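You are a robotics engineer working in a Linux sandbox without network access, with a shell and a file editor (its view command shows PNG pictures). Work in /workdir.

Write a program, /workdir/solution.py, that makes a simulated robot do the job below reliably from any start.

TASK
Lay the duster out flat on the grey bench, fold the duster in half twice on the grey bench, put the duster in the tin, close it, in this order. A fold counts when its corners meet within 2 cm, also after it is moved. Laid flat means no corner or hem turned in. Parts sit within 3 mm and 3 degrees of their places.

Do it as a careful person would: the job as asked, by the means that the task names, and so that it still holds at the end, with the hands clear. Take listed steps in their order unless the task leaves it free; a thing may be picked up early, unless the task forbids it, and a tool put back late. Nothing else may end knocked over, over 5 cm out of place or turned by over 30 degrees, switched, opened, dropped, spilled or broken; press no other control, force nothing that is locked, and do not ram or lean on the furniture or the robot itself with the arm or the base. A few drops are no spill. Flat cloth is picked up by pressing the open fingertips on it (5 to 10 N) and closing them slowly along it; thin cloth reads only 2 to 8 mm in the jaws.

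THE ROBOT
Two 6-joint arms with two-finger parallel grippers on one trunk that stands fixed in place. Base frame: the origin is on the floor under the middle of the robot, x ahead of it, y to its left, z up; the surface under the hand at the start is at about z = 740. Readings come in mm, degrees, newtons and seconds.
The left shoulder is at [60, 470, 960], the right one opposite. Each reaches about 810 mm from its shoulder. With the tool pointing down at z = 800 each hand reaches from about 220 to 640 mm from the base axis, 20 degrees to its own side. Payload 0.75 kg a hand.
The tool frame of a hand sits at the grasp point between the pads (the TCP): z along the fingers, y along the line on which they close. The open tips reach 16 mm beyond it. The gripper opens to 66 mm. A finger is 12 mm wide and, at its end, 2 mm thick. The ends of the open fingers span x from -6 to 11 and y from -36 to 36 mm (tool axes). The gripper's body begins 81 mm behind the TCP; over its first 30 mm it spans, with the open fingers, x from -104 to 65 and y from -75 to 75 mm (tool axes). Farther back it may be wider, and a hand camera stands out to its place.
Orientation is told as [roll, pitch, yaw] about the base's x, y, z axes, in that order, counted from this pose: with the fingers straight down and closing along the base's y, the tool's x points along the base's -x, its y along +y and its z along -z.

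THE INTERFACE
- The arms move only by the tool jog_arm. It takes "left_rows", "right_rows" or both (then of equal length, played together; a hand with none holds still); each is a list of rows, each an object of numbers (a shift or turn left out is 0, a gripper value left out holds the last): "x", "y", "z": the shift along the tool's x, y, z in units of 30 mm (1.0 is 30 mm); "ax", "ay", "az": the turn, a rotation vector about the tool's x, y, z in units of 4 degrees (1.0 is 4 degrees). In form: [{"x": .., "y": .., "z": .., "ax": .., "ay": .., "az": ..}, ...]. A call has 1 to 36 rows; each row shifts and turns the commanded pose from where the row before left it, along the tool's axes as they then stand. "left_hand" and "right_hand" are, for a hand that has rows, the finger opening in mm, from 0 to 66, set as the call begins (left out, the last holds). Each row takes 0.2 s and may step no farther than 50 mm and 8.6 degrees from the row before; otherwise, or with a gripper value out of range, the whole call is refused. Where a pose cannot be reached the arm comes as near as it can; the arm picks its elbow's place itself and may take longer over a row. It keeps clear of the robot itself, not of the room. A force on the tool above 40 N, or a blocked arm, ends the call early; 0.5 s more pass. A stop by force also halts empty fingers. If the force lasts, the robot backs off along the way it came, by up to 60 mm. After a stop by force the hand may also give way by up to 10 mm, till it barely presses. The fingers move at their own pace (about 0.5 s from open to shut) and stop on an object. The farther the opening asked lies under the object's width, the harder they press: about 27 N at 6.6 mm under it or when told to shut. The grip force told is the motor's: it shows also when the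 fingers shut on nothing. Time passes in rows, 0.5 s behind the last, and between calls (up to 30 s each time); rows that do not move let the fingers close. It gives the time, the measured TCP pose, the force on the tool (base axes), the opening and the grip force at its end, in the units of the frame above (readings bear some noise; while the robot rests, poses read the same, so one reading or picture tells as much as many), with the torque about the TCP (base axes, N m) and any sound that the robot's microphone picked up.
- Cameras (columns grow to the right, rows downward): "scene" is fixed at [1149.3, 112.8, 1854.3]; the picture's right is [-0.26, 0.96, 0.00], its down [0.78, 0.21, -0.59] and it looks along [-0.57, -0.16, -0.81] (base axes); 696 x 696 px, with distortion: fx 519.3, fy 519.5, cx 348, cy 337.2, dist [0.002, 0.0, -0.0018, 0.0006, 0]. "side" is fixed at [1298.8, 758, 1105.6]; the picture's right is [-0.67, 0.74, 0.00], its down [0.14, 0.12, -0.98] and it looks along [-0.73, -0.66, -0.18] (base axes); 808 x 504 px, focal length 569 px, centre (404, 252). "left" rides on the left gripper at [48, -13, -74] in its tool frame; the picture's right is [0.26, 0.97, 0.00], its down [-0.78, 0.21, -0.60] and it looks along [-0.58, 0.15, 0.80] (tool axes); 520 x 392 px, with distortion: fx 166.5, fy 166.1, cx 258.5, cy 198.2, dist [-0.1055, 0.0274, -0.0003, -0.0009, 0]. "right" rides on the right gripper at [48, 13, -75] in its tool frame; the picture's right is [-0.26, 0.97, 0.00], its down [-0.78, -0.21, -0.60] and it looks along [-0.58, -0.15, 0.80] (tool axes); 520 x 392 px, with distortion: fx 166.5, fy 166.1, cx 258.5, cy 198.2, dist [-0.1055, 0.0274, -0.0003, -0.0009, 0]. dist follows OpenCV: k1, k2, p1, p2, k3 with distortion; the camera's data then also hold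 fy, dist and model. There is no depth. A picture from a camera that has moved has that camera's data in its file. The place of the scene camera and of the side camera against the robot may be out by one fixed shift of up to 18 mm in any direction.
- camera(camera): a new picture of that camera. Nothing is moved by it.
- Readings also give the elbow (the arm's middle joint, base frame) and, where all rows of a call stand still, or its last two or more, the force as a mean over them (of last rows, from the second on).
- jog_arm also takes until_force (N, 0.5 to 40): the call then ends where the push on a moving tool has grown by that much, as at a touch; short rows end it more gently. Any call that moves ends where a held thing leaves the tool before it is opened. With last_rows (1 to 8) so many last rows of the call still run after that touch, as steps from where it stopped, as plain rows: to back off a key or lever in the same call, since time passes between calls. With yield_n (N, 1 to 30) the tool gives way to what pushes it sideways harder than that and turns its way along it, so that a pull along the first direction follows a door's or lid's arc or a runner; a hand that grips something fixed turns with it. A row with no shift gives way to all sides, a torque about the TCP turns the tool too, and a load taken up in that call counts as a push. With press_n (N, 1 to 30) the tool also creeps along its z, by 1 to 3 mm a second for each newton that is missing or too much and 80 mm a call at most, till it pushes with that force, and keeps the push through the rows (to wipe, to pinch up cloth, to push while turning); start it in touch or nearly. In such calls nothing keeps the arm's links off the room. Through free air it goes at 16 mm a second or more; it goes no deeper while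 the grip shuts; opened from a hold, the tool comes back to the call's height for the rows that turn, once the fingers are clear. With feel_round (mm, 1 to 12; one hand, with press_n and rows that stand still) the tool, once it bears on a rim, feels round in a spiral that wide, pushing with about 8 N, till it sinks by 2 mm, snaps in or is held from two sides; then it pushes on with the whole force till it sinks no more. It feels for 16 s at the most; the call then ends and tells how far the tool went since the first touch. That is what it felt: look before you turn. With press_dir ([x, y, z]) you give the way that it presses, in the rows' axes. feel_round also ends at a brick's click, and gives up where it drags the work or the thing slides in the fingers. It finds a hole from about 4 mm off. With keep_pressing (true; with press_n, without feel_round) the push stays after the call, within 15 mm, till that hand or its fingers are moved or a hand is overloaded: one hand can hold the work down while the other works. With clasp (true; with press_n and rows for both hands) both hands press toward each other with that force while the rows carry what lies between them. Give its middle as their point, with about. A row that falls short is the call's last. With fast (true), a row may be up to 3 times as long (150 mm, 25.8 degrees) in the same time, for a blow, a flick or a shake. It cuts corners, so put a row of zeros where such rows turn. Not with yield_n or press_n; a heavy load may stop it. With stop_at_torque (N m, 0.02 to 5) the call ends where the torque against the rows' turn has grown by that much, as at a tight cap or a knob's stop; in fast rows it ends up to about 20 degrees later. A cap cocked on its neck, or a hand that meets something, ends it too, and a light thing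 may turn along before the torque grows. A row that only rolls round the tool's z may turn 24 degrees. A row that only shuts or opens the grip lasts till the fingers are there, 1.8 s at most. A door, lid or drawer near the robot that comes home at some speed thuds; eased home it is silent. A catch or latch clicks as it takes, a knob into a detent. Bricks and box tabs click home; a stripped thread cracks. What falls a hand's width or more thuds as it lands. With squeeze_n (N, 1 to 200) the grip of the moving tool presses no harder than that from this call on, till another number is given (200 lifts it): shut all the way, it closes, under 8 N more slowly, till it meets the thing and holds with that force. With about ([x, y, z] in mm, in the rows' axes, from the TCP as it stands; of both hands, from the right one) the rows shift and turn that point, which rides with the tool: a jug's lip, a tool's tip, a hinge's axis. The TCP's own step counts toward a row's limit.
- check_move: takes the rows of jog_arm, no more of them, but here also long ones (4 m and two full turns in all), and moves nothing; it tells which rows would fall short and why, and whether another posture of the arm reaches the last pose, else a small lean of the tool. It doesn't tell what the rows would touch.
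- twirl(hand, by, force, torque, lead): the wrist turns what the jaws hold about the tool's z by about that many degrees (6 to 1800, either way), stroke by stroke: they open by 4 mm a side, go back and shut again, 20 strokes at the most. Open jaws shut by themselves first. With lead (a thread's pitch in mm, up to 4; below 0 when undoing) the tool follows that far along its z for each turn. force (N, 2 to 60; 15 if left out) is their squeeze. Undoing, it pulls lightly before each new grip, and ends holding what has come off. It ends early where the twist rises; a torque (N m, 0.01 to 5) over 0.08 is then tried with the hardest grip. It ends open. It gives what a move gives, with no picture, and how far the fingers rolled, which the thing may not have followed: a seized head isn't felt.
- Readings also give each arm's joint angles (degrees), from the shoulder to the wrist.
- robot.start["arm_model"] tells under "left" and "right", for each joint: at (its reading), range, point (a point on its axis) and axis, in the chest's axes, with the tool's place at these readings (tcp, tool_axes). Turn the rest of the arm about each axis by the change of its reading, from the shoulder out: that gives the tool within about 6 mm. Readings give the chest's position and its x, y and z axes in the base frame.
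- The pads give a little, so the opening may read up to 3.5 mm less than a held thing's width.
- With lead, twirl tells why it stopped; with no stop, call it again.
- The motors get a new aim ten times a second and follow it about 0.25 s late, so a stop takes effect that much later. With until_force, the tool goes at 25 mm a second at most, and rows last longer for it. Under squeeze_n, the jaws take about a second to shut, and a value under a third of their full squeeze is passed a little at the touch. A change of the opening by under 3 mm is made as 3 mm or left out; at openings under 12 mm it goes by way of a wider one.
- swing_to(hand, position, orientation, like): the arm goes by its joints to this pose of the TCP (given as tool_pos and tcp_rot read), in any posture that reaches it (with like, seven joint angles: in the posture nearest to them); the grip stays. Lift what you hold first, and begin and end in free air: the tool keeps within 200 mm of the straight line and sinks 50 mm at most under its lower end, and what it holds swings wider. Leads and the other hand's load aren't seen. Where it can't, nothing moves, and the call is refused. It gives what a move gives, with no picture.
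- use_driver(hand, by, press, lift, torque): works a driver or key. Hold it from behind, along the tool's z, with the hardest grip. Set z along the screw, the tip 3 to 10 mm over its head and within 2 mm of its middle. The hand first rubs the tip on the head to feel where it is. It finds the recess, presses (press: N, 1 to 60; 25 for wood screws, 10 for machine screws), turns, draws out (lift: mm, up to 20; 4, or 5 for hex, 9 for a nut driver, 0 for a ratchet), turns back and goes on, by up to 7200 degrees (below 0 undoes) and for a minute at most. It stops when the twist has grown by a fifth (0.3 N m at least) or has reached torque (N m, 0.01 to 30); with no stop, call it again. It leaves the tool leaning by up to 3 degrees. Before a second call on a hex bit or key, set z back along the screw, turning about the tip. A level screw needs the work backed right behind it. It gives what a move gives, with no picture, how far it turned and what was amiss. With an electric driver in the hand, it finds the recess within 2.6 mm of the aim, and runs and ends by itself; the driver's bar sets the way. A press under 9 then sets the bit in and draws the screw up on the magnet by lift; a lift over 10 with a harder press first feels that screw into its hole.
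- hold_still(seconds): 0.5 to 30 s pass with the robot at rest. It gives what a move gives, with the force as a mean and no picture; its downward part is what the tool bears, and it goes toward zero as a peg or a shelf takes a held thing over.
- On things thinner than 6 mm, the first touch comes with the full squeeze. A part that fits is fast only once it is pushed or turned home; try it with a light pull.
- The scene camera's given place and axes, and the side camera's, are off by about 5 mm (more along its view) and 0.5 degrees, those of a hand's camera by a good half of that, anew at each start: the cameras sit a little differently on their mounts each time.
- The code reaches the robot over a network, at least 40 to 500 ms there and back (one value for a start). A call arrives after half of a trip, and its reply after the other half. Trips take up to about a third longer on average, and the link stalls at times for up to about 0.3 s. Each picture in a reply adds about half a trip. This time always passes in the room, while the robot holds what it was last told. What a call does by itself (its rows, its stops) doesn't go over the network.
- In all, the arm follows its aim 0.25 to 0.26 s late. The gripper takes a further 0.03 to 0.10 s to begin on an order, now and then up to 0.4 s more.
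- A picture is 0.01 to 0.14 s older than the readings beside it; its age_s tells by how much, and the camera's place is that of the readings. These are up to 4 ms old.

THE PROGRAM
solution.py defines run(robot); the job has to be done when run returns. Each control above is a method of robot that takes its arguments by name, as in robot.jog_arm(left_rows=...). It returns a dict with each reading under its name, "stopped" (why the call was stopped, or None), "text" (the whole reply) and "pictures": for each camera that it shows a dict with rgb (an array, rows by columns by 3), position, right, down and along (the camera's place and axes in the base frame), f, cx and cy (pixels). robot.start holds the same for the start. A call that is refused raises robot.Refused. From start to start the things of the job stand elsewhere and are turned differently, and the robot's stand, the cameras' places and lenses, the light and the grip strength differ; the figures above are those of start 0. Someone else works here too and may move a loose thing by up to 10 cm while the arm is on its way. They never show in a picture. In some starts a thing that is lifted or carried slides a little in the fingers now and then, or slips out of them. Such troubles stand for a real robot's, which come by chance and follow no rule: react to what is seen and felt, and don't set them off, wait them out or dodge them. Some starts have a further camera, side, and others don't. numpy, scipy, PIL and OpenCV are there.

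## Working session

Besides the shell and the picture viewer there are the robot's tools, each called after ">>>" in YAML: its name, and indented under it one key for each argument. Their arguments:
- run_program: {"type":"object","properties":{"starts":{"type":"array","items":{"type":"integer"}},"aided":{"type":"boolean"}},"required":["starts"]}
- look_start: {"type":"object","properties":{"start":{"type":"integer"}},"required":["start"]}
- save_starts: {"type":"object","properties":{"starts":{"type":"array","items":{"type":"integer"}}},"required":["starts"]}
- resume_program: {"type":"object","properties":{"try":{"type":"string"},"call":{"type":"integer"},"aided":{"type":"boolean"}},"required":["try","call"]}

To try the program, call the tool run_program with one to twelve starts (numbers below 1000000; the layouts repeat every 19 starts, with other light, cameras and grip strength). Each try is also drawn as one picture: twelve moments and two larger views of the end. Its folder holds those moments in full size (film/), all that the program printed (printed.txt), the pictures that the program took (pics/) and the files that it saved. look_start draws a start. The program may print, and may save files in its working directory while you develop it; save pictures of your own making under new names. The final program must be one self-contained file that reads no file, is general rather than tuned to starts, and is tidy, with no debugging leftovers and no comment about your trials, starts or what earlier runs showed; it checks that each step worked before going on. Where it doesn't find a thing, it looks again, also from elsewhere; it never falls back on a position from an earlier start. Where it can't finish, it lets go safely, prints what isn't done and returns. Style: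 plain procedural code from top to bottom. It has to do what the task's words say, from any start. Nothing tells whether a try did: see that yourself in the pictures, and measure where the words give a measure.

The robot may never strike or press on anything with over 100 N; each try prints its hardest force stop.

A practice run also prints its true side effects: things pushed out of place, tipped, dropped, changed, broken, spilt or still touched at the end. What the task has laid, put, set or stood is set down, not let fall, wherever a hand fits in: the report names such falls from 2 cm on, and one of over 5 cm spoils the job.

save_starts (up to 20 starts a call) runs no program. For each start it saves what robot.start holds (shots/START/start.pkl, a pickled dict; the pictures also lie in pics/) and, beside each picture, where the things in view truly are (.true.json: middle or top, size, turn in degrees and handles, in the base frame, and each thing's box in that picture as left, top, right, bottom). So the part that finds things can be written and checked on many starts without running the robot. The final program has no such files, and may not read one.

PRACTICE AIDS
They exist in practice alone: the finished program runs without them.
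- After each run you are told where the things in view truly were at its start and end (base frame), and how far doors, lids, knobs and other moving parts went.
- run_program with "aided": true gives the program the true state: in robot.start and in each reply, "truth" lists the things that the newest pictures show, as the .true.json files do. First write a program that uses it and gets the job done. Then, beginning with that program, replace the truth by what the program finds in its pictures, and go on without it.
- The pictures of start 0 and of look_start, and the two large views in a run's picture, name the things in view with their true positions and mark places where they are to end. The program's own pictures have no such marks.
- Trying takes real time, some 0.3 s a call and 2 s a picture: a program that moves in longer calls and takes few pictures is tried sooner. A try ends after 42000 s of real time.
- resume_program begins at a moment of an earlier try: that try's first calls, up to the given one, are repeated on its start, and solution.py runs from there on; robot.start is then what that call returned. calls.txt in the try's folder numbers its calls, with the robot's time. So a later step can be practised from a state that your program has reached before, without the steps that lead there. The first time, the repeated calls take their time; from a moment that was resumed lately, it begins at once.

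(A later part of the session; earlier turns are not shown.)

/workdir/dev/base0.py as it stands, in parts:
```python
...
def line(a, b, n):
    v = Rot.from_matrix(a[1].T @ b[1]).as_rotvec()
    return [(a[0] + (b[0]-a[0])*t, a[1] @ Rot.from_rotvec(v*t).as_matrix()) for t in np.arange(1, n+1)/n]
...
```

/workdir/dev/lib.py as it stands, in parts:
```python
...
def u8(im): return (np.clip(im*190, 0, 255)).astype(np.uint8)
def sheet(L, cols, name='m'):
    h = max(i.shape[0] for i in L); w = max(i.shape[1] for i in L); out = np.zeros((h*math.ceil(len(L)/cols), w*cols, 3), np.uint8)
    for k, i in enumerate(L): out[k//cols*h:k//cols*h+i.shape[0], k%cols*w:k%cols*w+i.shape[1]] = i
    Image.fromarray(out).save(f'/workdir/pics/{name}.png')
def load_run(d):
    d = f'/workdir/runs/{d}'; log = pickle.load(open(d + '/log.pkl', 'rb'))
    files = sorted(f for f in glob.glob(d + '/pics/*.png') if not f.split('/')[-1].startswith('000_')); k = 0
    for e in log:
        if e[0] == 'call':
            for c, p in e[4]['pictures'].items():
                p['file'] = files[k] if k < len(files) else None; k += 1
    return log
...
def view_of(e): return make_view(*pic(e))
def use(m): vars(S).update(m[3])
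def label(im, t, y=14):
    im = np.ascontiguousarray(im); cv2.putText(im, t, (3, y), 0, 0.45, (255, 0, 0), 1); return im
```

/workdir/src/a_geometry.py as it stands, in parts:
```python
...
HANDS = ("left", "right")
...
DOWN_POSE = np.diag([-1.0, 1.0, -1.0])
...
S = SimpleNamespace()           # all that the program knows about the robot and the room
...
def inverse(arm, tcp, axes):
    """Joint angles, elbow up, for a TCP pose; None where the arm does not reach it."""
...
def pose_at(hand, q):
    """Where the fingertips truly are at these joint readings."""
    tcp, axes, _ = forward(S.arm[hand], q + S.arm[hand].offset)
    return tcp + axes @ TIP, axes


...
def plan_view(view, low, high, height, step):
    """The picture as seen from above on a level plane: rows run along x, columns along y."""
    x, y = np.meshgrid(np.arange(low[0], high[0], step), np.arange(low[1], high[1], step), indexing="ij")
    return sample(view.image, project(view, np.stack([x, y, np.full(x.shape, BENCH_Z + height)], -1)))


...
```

View /workdir/pics/m.png

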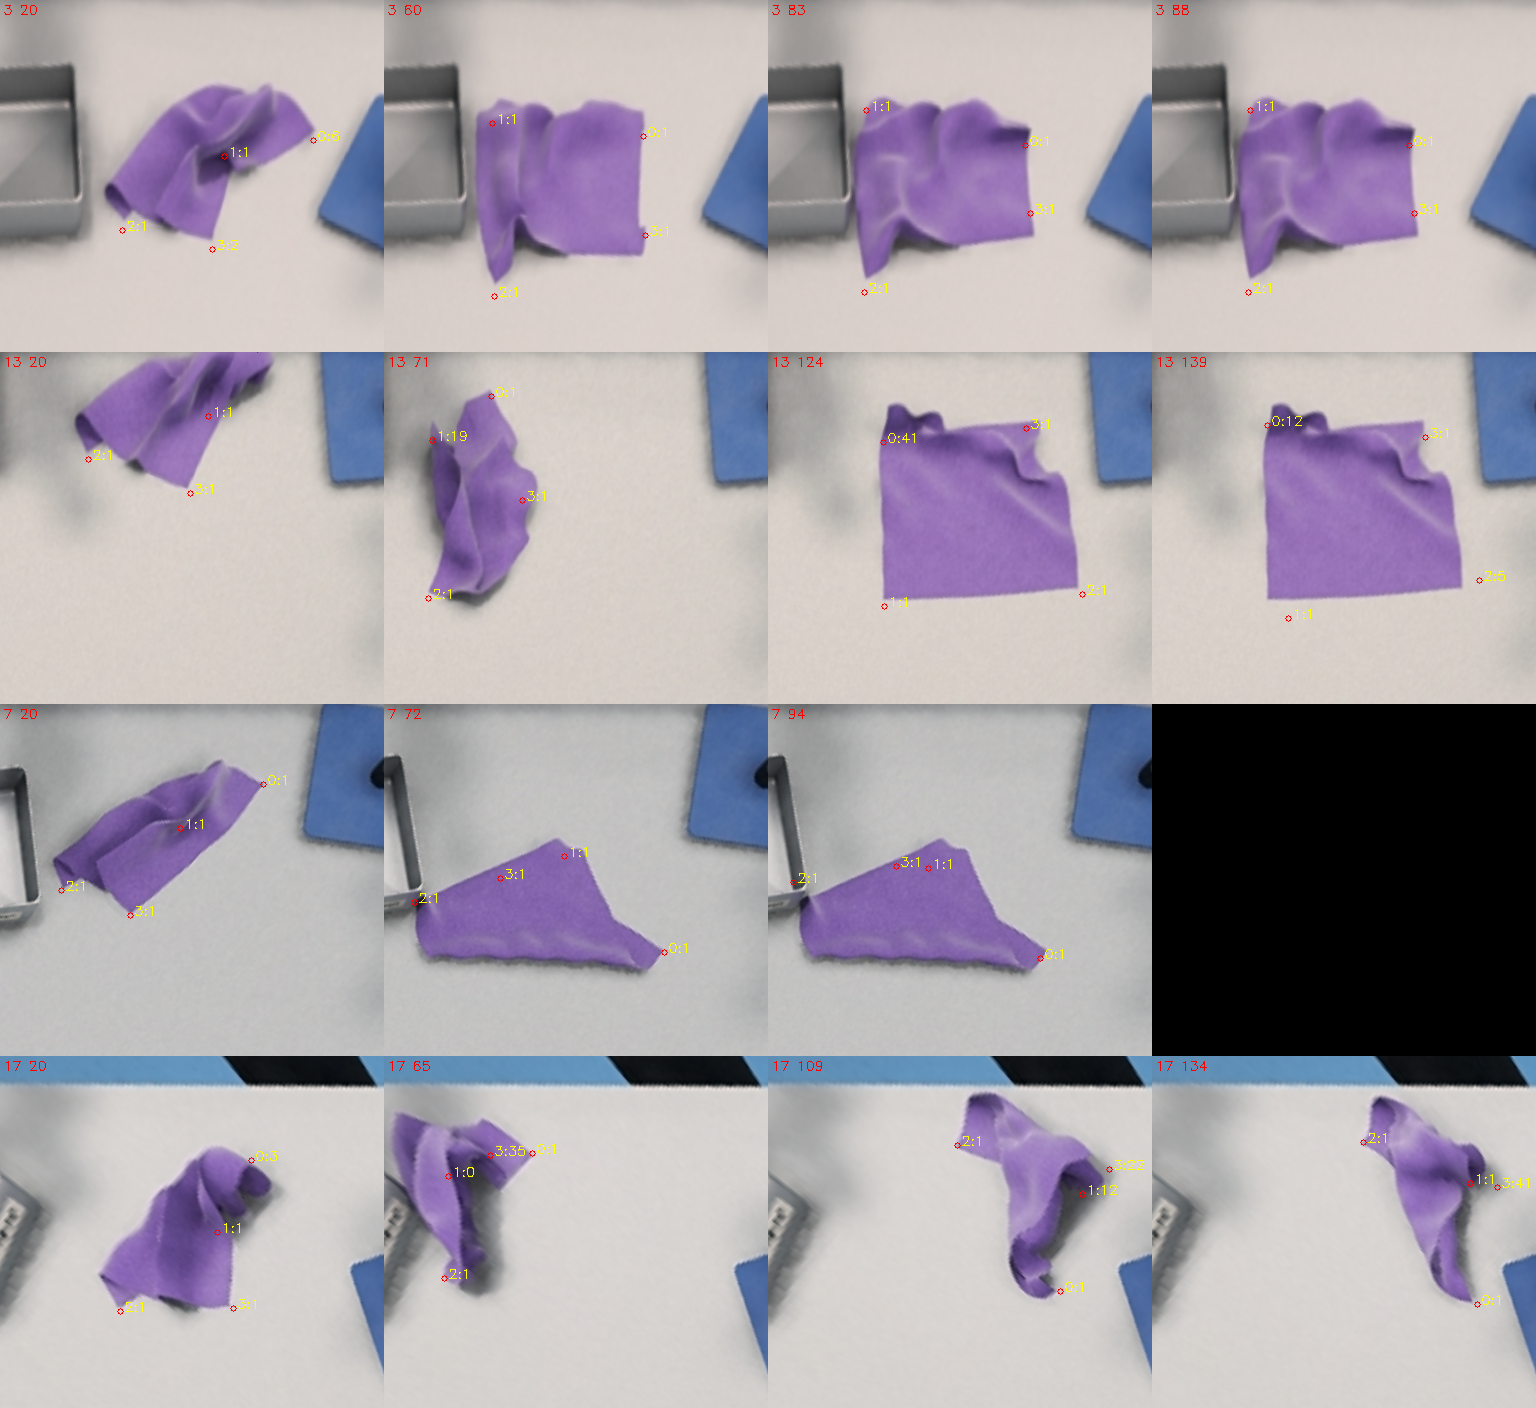

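View /workdir/runs/006_start13/film.png

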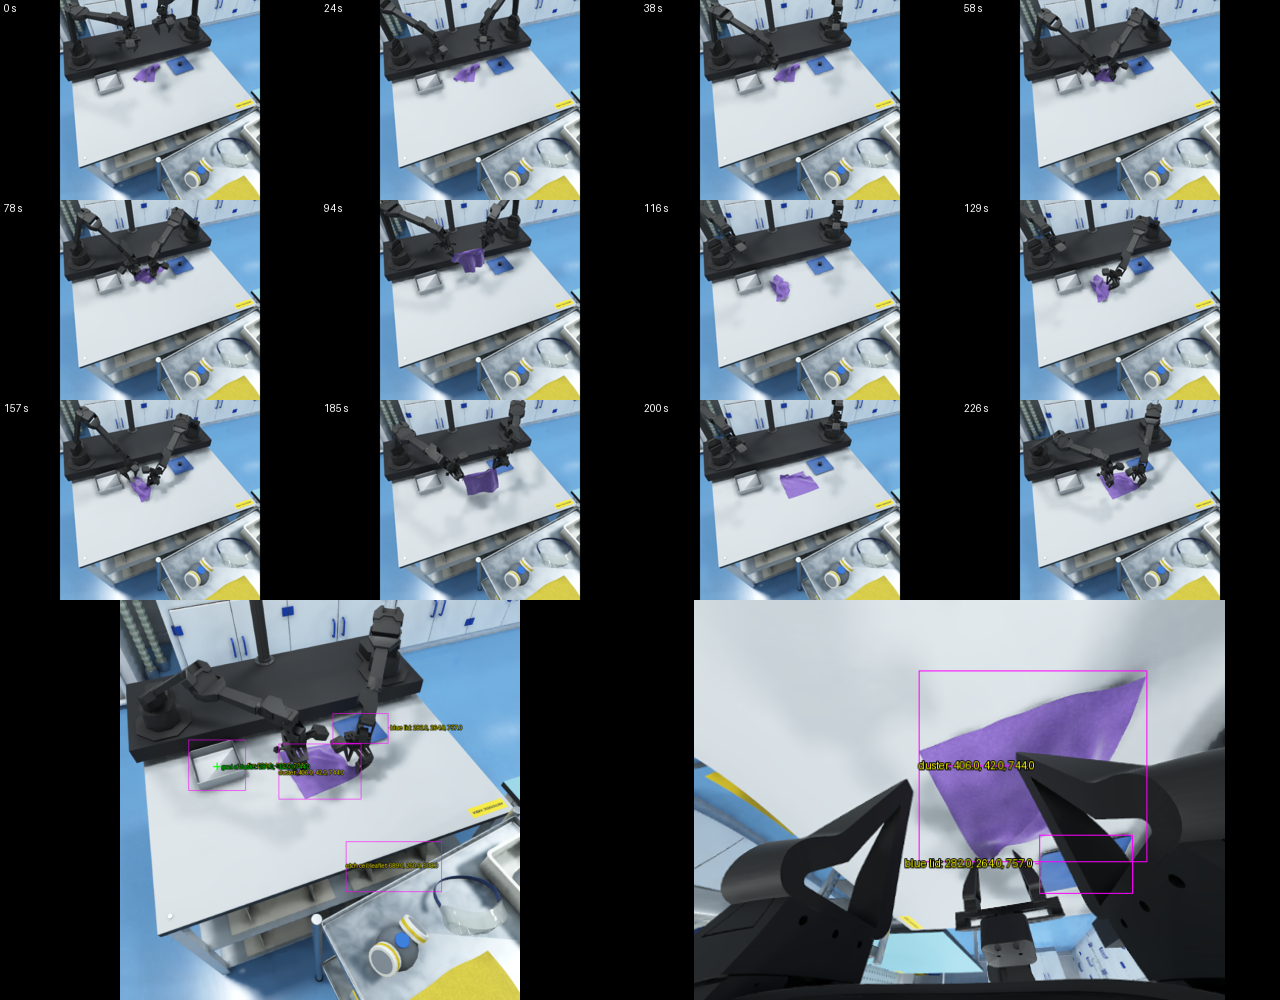

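```bash
cd /workdir; cat > dev/t15.py <<'E'
exec(open('dev/lib.py').read())
L=[]
for st in (2,7,8,11,13,17,3):
    log=load_run(f'006_start{st}'); C=[e for e in log if e[0]=='call']; use([e for e in log if e[0]=='mark'][0])
    for i,e in enumerate(C):
        for h in HANDS:
            if e[3].get(h+'_hand')==9:
                g=lambda x:(x[4][h+'_finger_gap'],x[4][h+'_grip_force'])
                def P(x):
                    ax=Rotation.from_euler("xyz",x[4][h+"_tcp_rot"],degrees=True).as_matrix()@DOWN_POSE
                    return pose_at(h,inverse(S.arm[h],np.array(x[4][h+'_tool_pos']),ax))
                p=P(C[i-1]); ok=g(C[i+2])[0]>1.2
                print(st,e[1],h[0],'OK ' if ok else 'BAD',f'z{p[0][2]-740:.1f} roll{math.degrees(p[1][2,1]):.1f} F{C[i-1][4][h+"_mean force"][2]:.0f},{e[4][h+"_mean force"][2]:.0f} t{e[4]["time"]-C[i-1][4]["time"]:.1f},{C[i+1][4]["time"]-e[4]["time"]:.1f}',g(e),g(C[i+1]),g(C[i+2]),P(e)[0]-p[0])
                c=[x for x in C[:i] if h in x[4]['pictures']][-1]; v=view_of(c); lo=p[0][:2]-70
                im=label(u8(plan_view(v,lo,lo+140,1.5,0.75)),f'{st} {e[1]} {"OK" if ok else "BAD"}')
                for s_ in (-28,28):
                    a=p[0]+s_*p[1][:,1]; f=lambda q:tuple(int(x) for x in (q[:2]-lo)[::-1]/0.75)
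                    cv2.line(im,f(a-5*p[1][:,0]),f(a+5*p[1][:,0]),(255,255,0),2)
                L.append(im)
sheet(L,8)
E
python3 dev/t15.py
```

```text
2 28 l OK  z1.7 roll0.1 F9,8 t2.5,5.8 (8.6, 0.9) (1.5, 11.1) (1.5, 11.4) [ 2.6  1.5 -0. ]
2 37 r BAD z-1.4 roll0.7 F7,9 t1.6,5.9 (9.2, 1.0) (0.0, 3.2) (0.0, 0.2) [ 1.3  0.5 -0.6]
2 47 r OK  z-2.3 roll0.4 F6,9 t3.4,5.9 (8.1, 3.5) (7.7, 3.4) (2.4, 19.4) [2.8 4.4 0.1]Traceback (most recent call last):
  File "/workdir/dev/t15.py", line 13, in <module>
    print(st,e[1],h[0],'OK ' if ok else 'BAD',f'z{p[0][2]-740:.1f} roll{math.degrees(p[1][2,1]):.1f} F{C[i-1][4][h+"_mean force"][2]:.0f},{e[4][h+"_mean force"][2]:.0f} t{e[4]["time"]-C[i-1][4]["time"]:.1f},{C[i+1][4]["time"]-e[4]["time"]:.1f}',g(e),g(C[i+1]),g(C[i+2]),P(e)[0]-p[0])
                                                                                                                                           ~~~~^^^^^^^^^^^^^^^^^
KeyError: 'left_mean force'
```

View /workdir/pics/m.png

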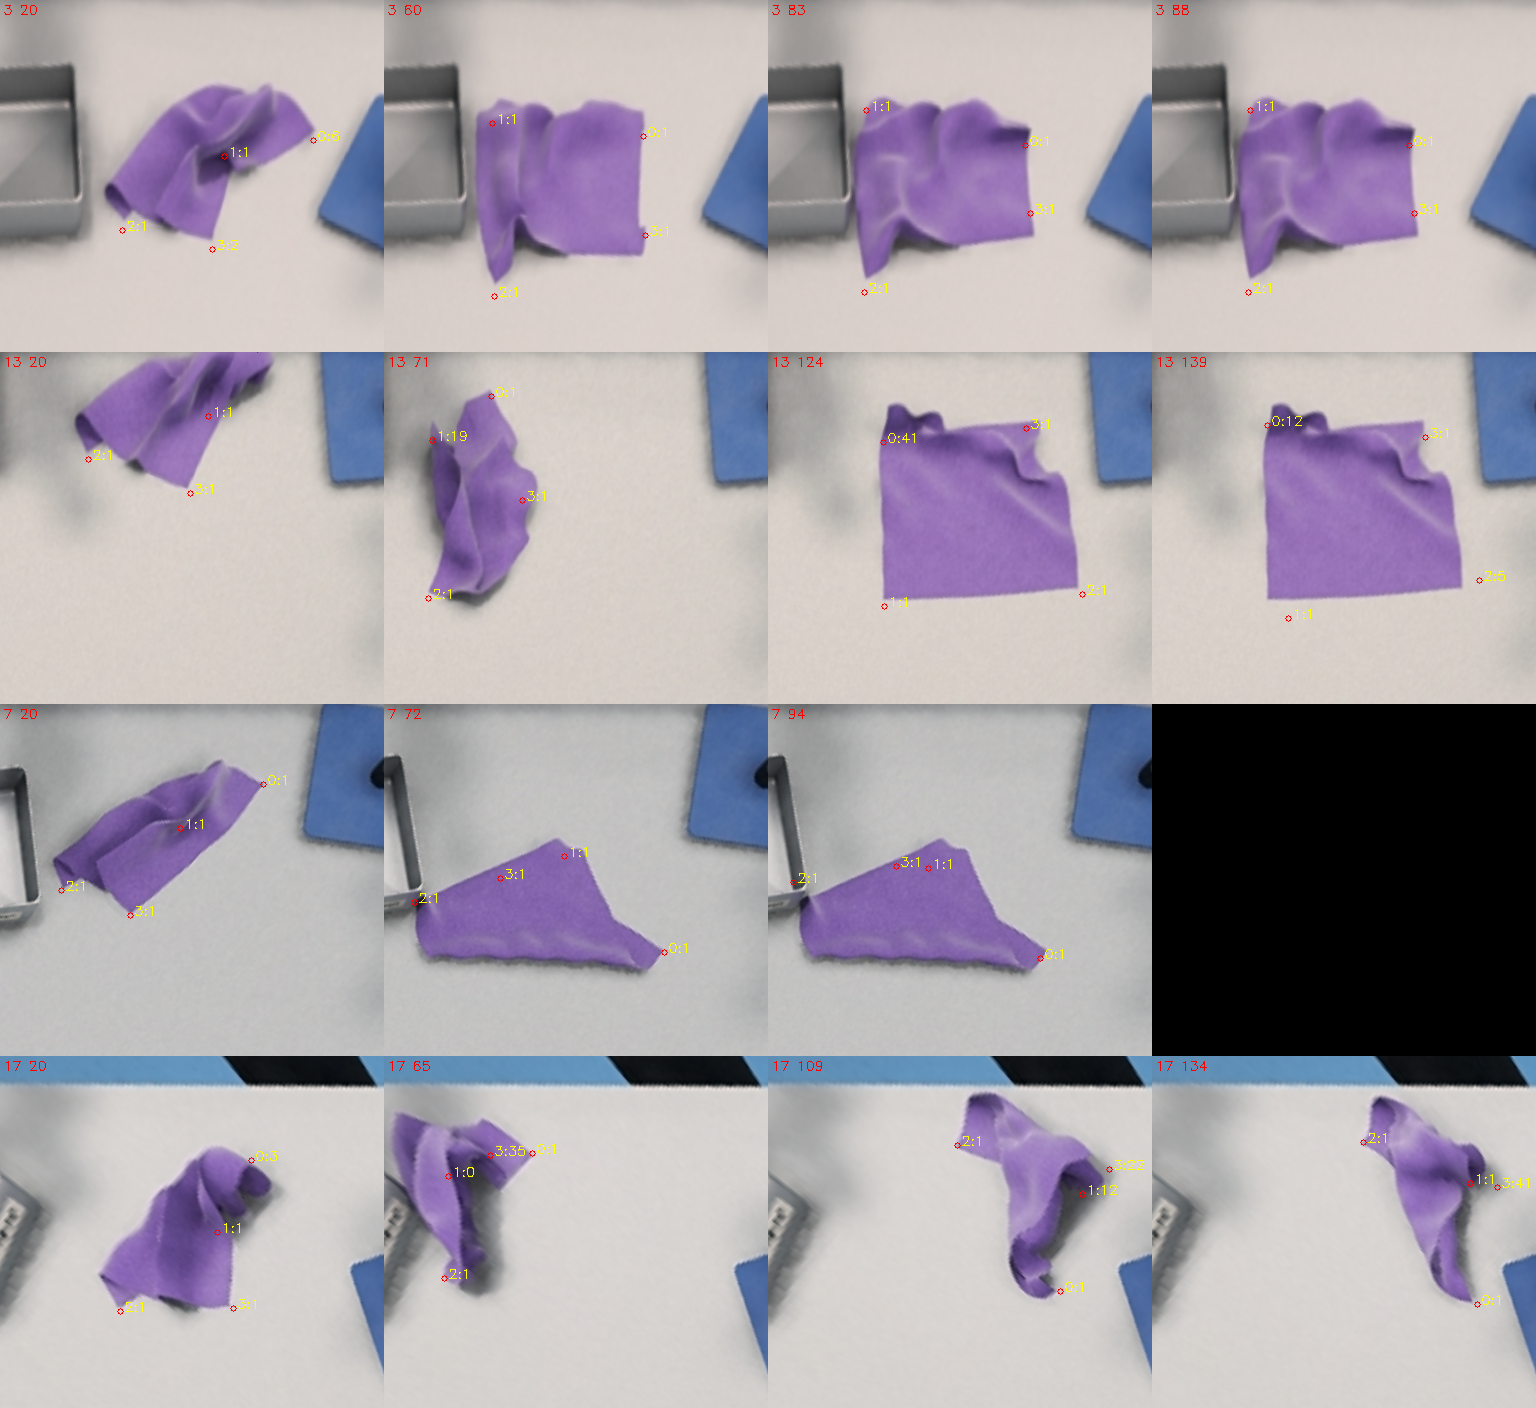

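```bash
cd /workdir; sed -i 's/C\[i-1\]\[4\]\[h+"_mean force"\]/C[i-1][4].get(h+"_mean force",[0,0,-1])/; s/e\[4\]\[h+"_mean force"\]/e[4].get(h+"_mean force",[0,0,-1])/' dev/t15.py; python3 dev/t15.py && echo done
```

```text
2 28 l OK  z1.7 roll0.1 F9,8 t2.5,5.8 (8.6, 0.9) (1.5, 11.1) (1.5, 11.4) [ 2.6  1.5 -0. ]
2 37 r BAD z-1.4 roll0.7 F7,9 t1.6,5.9 (9.2, 1.0) (0.0, 3.2) (0.0, 0.2) [ 1.3  0.5 -0.6]
2 47 r OK  z-2.3 roll0.4 F6,9 t3.4,5.9 (8.1, 3.5) (7.7, 3.4) (2.4, 19.4) [2.8 4.4 0.1]
7 27 l OK  z0.3 roll-0.1 F9,-1 t1.4,1.2 (7.8, 2.9) (1.5, 23.8) (1.5, 23.8) [-0.  -3.1  0.1]
7 37 r BAD z0.5 roll1.1 F4,8 t1.9,5.9 (9.2, 0.0) (0.0, 1.5) (0.0, 0.1) [ 2.6  2.9 -0.2]
7 46 r OK  z-0.8 roll0.1 F8,7 t2.3,6.1 (9.2, 0.3) (3.0, 10.9) (3.0, 11.4) [0.7 1.6 0.1]
7 79 r OK  z2.7 roll-0.3 F8,6 t2.3,5.9 (9.2, 0.1) (2.2, 9.6) (2.2, 9.8) [ 1.6  1.  -0.2]
7 89 l BAD z1.3 roll-0.7 F6,8 t2.1,5.9 (9.2, 2.0) (0.0, 1.2) (0.0, 0.0) [ 1.  -0.1 -0.2]
8 28 r OK  z3.4 roll-0.3 F8,9 t2.2,1.7 (9.3, 8.7) (3.1, 33.2) (2.8, 32.8) [1.6 2.4 0.2]
8 38 l BAD z4.0 roll1.4 F4,6 t1.5,1.3 (9.0, 1.0) (0.0, 25.9) (0.0, 25.8) [-0.  -2.  -0.6]
8 47 l OK  z3.5 roll0.5 F7,8 t1.7,5.9 (9.6, 2.8) (1.9, 9.1) (1.9, 9.0) [ 1.9 -0.6 -0.3]
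11 28 l BAD z1.7 roll-0.9 F6,9 t6.1,6.0 (9.1, 0.2) (0.0, 1.8) (0.0, 0.0) [-0.5 -4.9 -0.3]
11 37 l OK  z1.4 roll-0.0 F7,9 t2.3,1.3 (8.0, 3.2) (1.8, 18.7) (1.8, 18.8) [ 0.1 -5.   0.1]
11 47 r OK  z0.7 roll1.1 F5,9 t1.7,5.9 (10.1, 6.0) (3.1, 8.4) (2.1, 6.7) [1.  1.6 0.5]
13 26 r OK  z-0.3 roll0.3 F8,9 t1.8,1.2 (11.8, 0.1) (1.6, 26.7) (1.6, 26.9) [1.2 0.8 0.3]
13 35 l BAD z1.3 roll-0.5 F9,8 t2.6,5.9 (7.8, 1.3) (0.0, 7.4) (0.0, 7.0) [ 0.3 -0.7 -0.3]
13 44 l OK  z1.1 roll-0.5 F9,8 t1.7,1.2 (8.1, 1.9) (1.6, 15.2) (1.6, 15.4) [ 0.4  0.3 -0.2]
13 79 l OK  z5.8 roll0.6 F6,-1 t2.1,1.1 (9.6, 0.1) (2.2, 26.8) (2.2, 26.6) [ 3.3 -4.   0.3]
13 87 r BAD z1.1 roll0.3 F9,9 t1.6,5.9 (9.6, 4.0) (0.0, 1.4) (0.0, 0.1) [-0.4  0.9  0.3]
13 96 r OK  z1.0 roll0.5 F9,10 t2.7,1.0 (5.9, 6.2) (1.6, 26.9) (1.6, 26.5) [0.7 1.8 0.3]
13 132 l OK  z1.6 roll0.2 F8,9 t2.0,5.9 (9.0, 0.1) (2.2, 11.9) (2.2, 11.8) [ 3.4  0.2 -0.4]
17 27 r OK  z-1.9 roll0.8 F5,8 t1.8,1.6 (9.8, 4.1) (1.6, 20.8) (1.6, 20.8) [1.6 1.9 0.3]
17 37 l OK  z4.1 roll0.4 F7,9 t2.2,5.8 (9.5, 0.5) (2.3, 6.5) (2.2, 6.8) [-0.3 -1.8 -0.3]
17 72 r OK  z1.4 roll-0.1 F9,8 t1.8,5.8 (9.8, 1.7) (2.9, 5.6) (2.8, 6.4) [-0.8  2.2  0.5]
17 81 l OK  z6.4 roll0.5 F7,8 t1.6,1.2 (8.2, 2.6) (1.9, 11.5) (1.7, 11.1) [6.6 0.3 0.3]
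17 116 l OK  z2.9 roll-0.0 F8,8 t2.2,1.6 (10.3, 4.2) (3.6, 20.5) (3.6, 21.0) [ 4.8 -0.4  0.4]
17 126 r BAD z-0.2 roll0.6 F5,8 t1.8,5.8 (9.8, 1.8) (1.7, 3.9) (0.0, 0.1) [1.7 3.2 0.3]
3 28 r OK  z0.6 roll0.4 F6,8 t2.2,1.1 (7.9, 2.2) (1.9, 20.4) (1.9, 20.4) [ 3.5  0.6 -0.2]
3 38 l OK  z3.2 roll-1.3 F7,8 t1.6,1.0 (7.6, 0.9) (1.9, 22.4) (1.9, 22.1) [ 1.7 -2.5  0.3]
3 68 r OK  z-0.6 roll1.0 F6,8 t2.2,5.8 (8.8, 1.5) (2.1, 14.0) (2.1, 14.1) [ 2.7  1.7 -0.7]
3 77 l OK  z3.2 roll0.1 F8,8 t2.1,1.2 (7.9, 2.0) (1.9, 20.6) (1.9, 20.3) [-0.9 -0.6  0.1]
done
```

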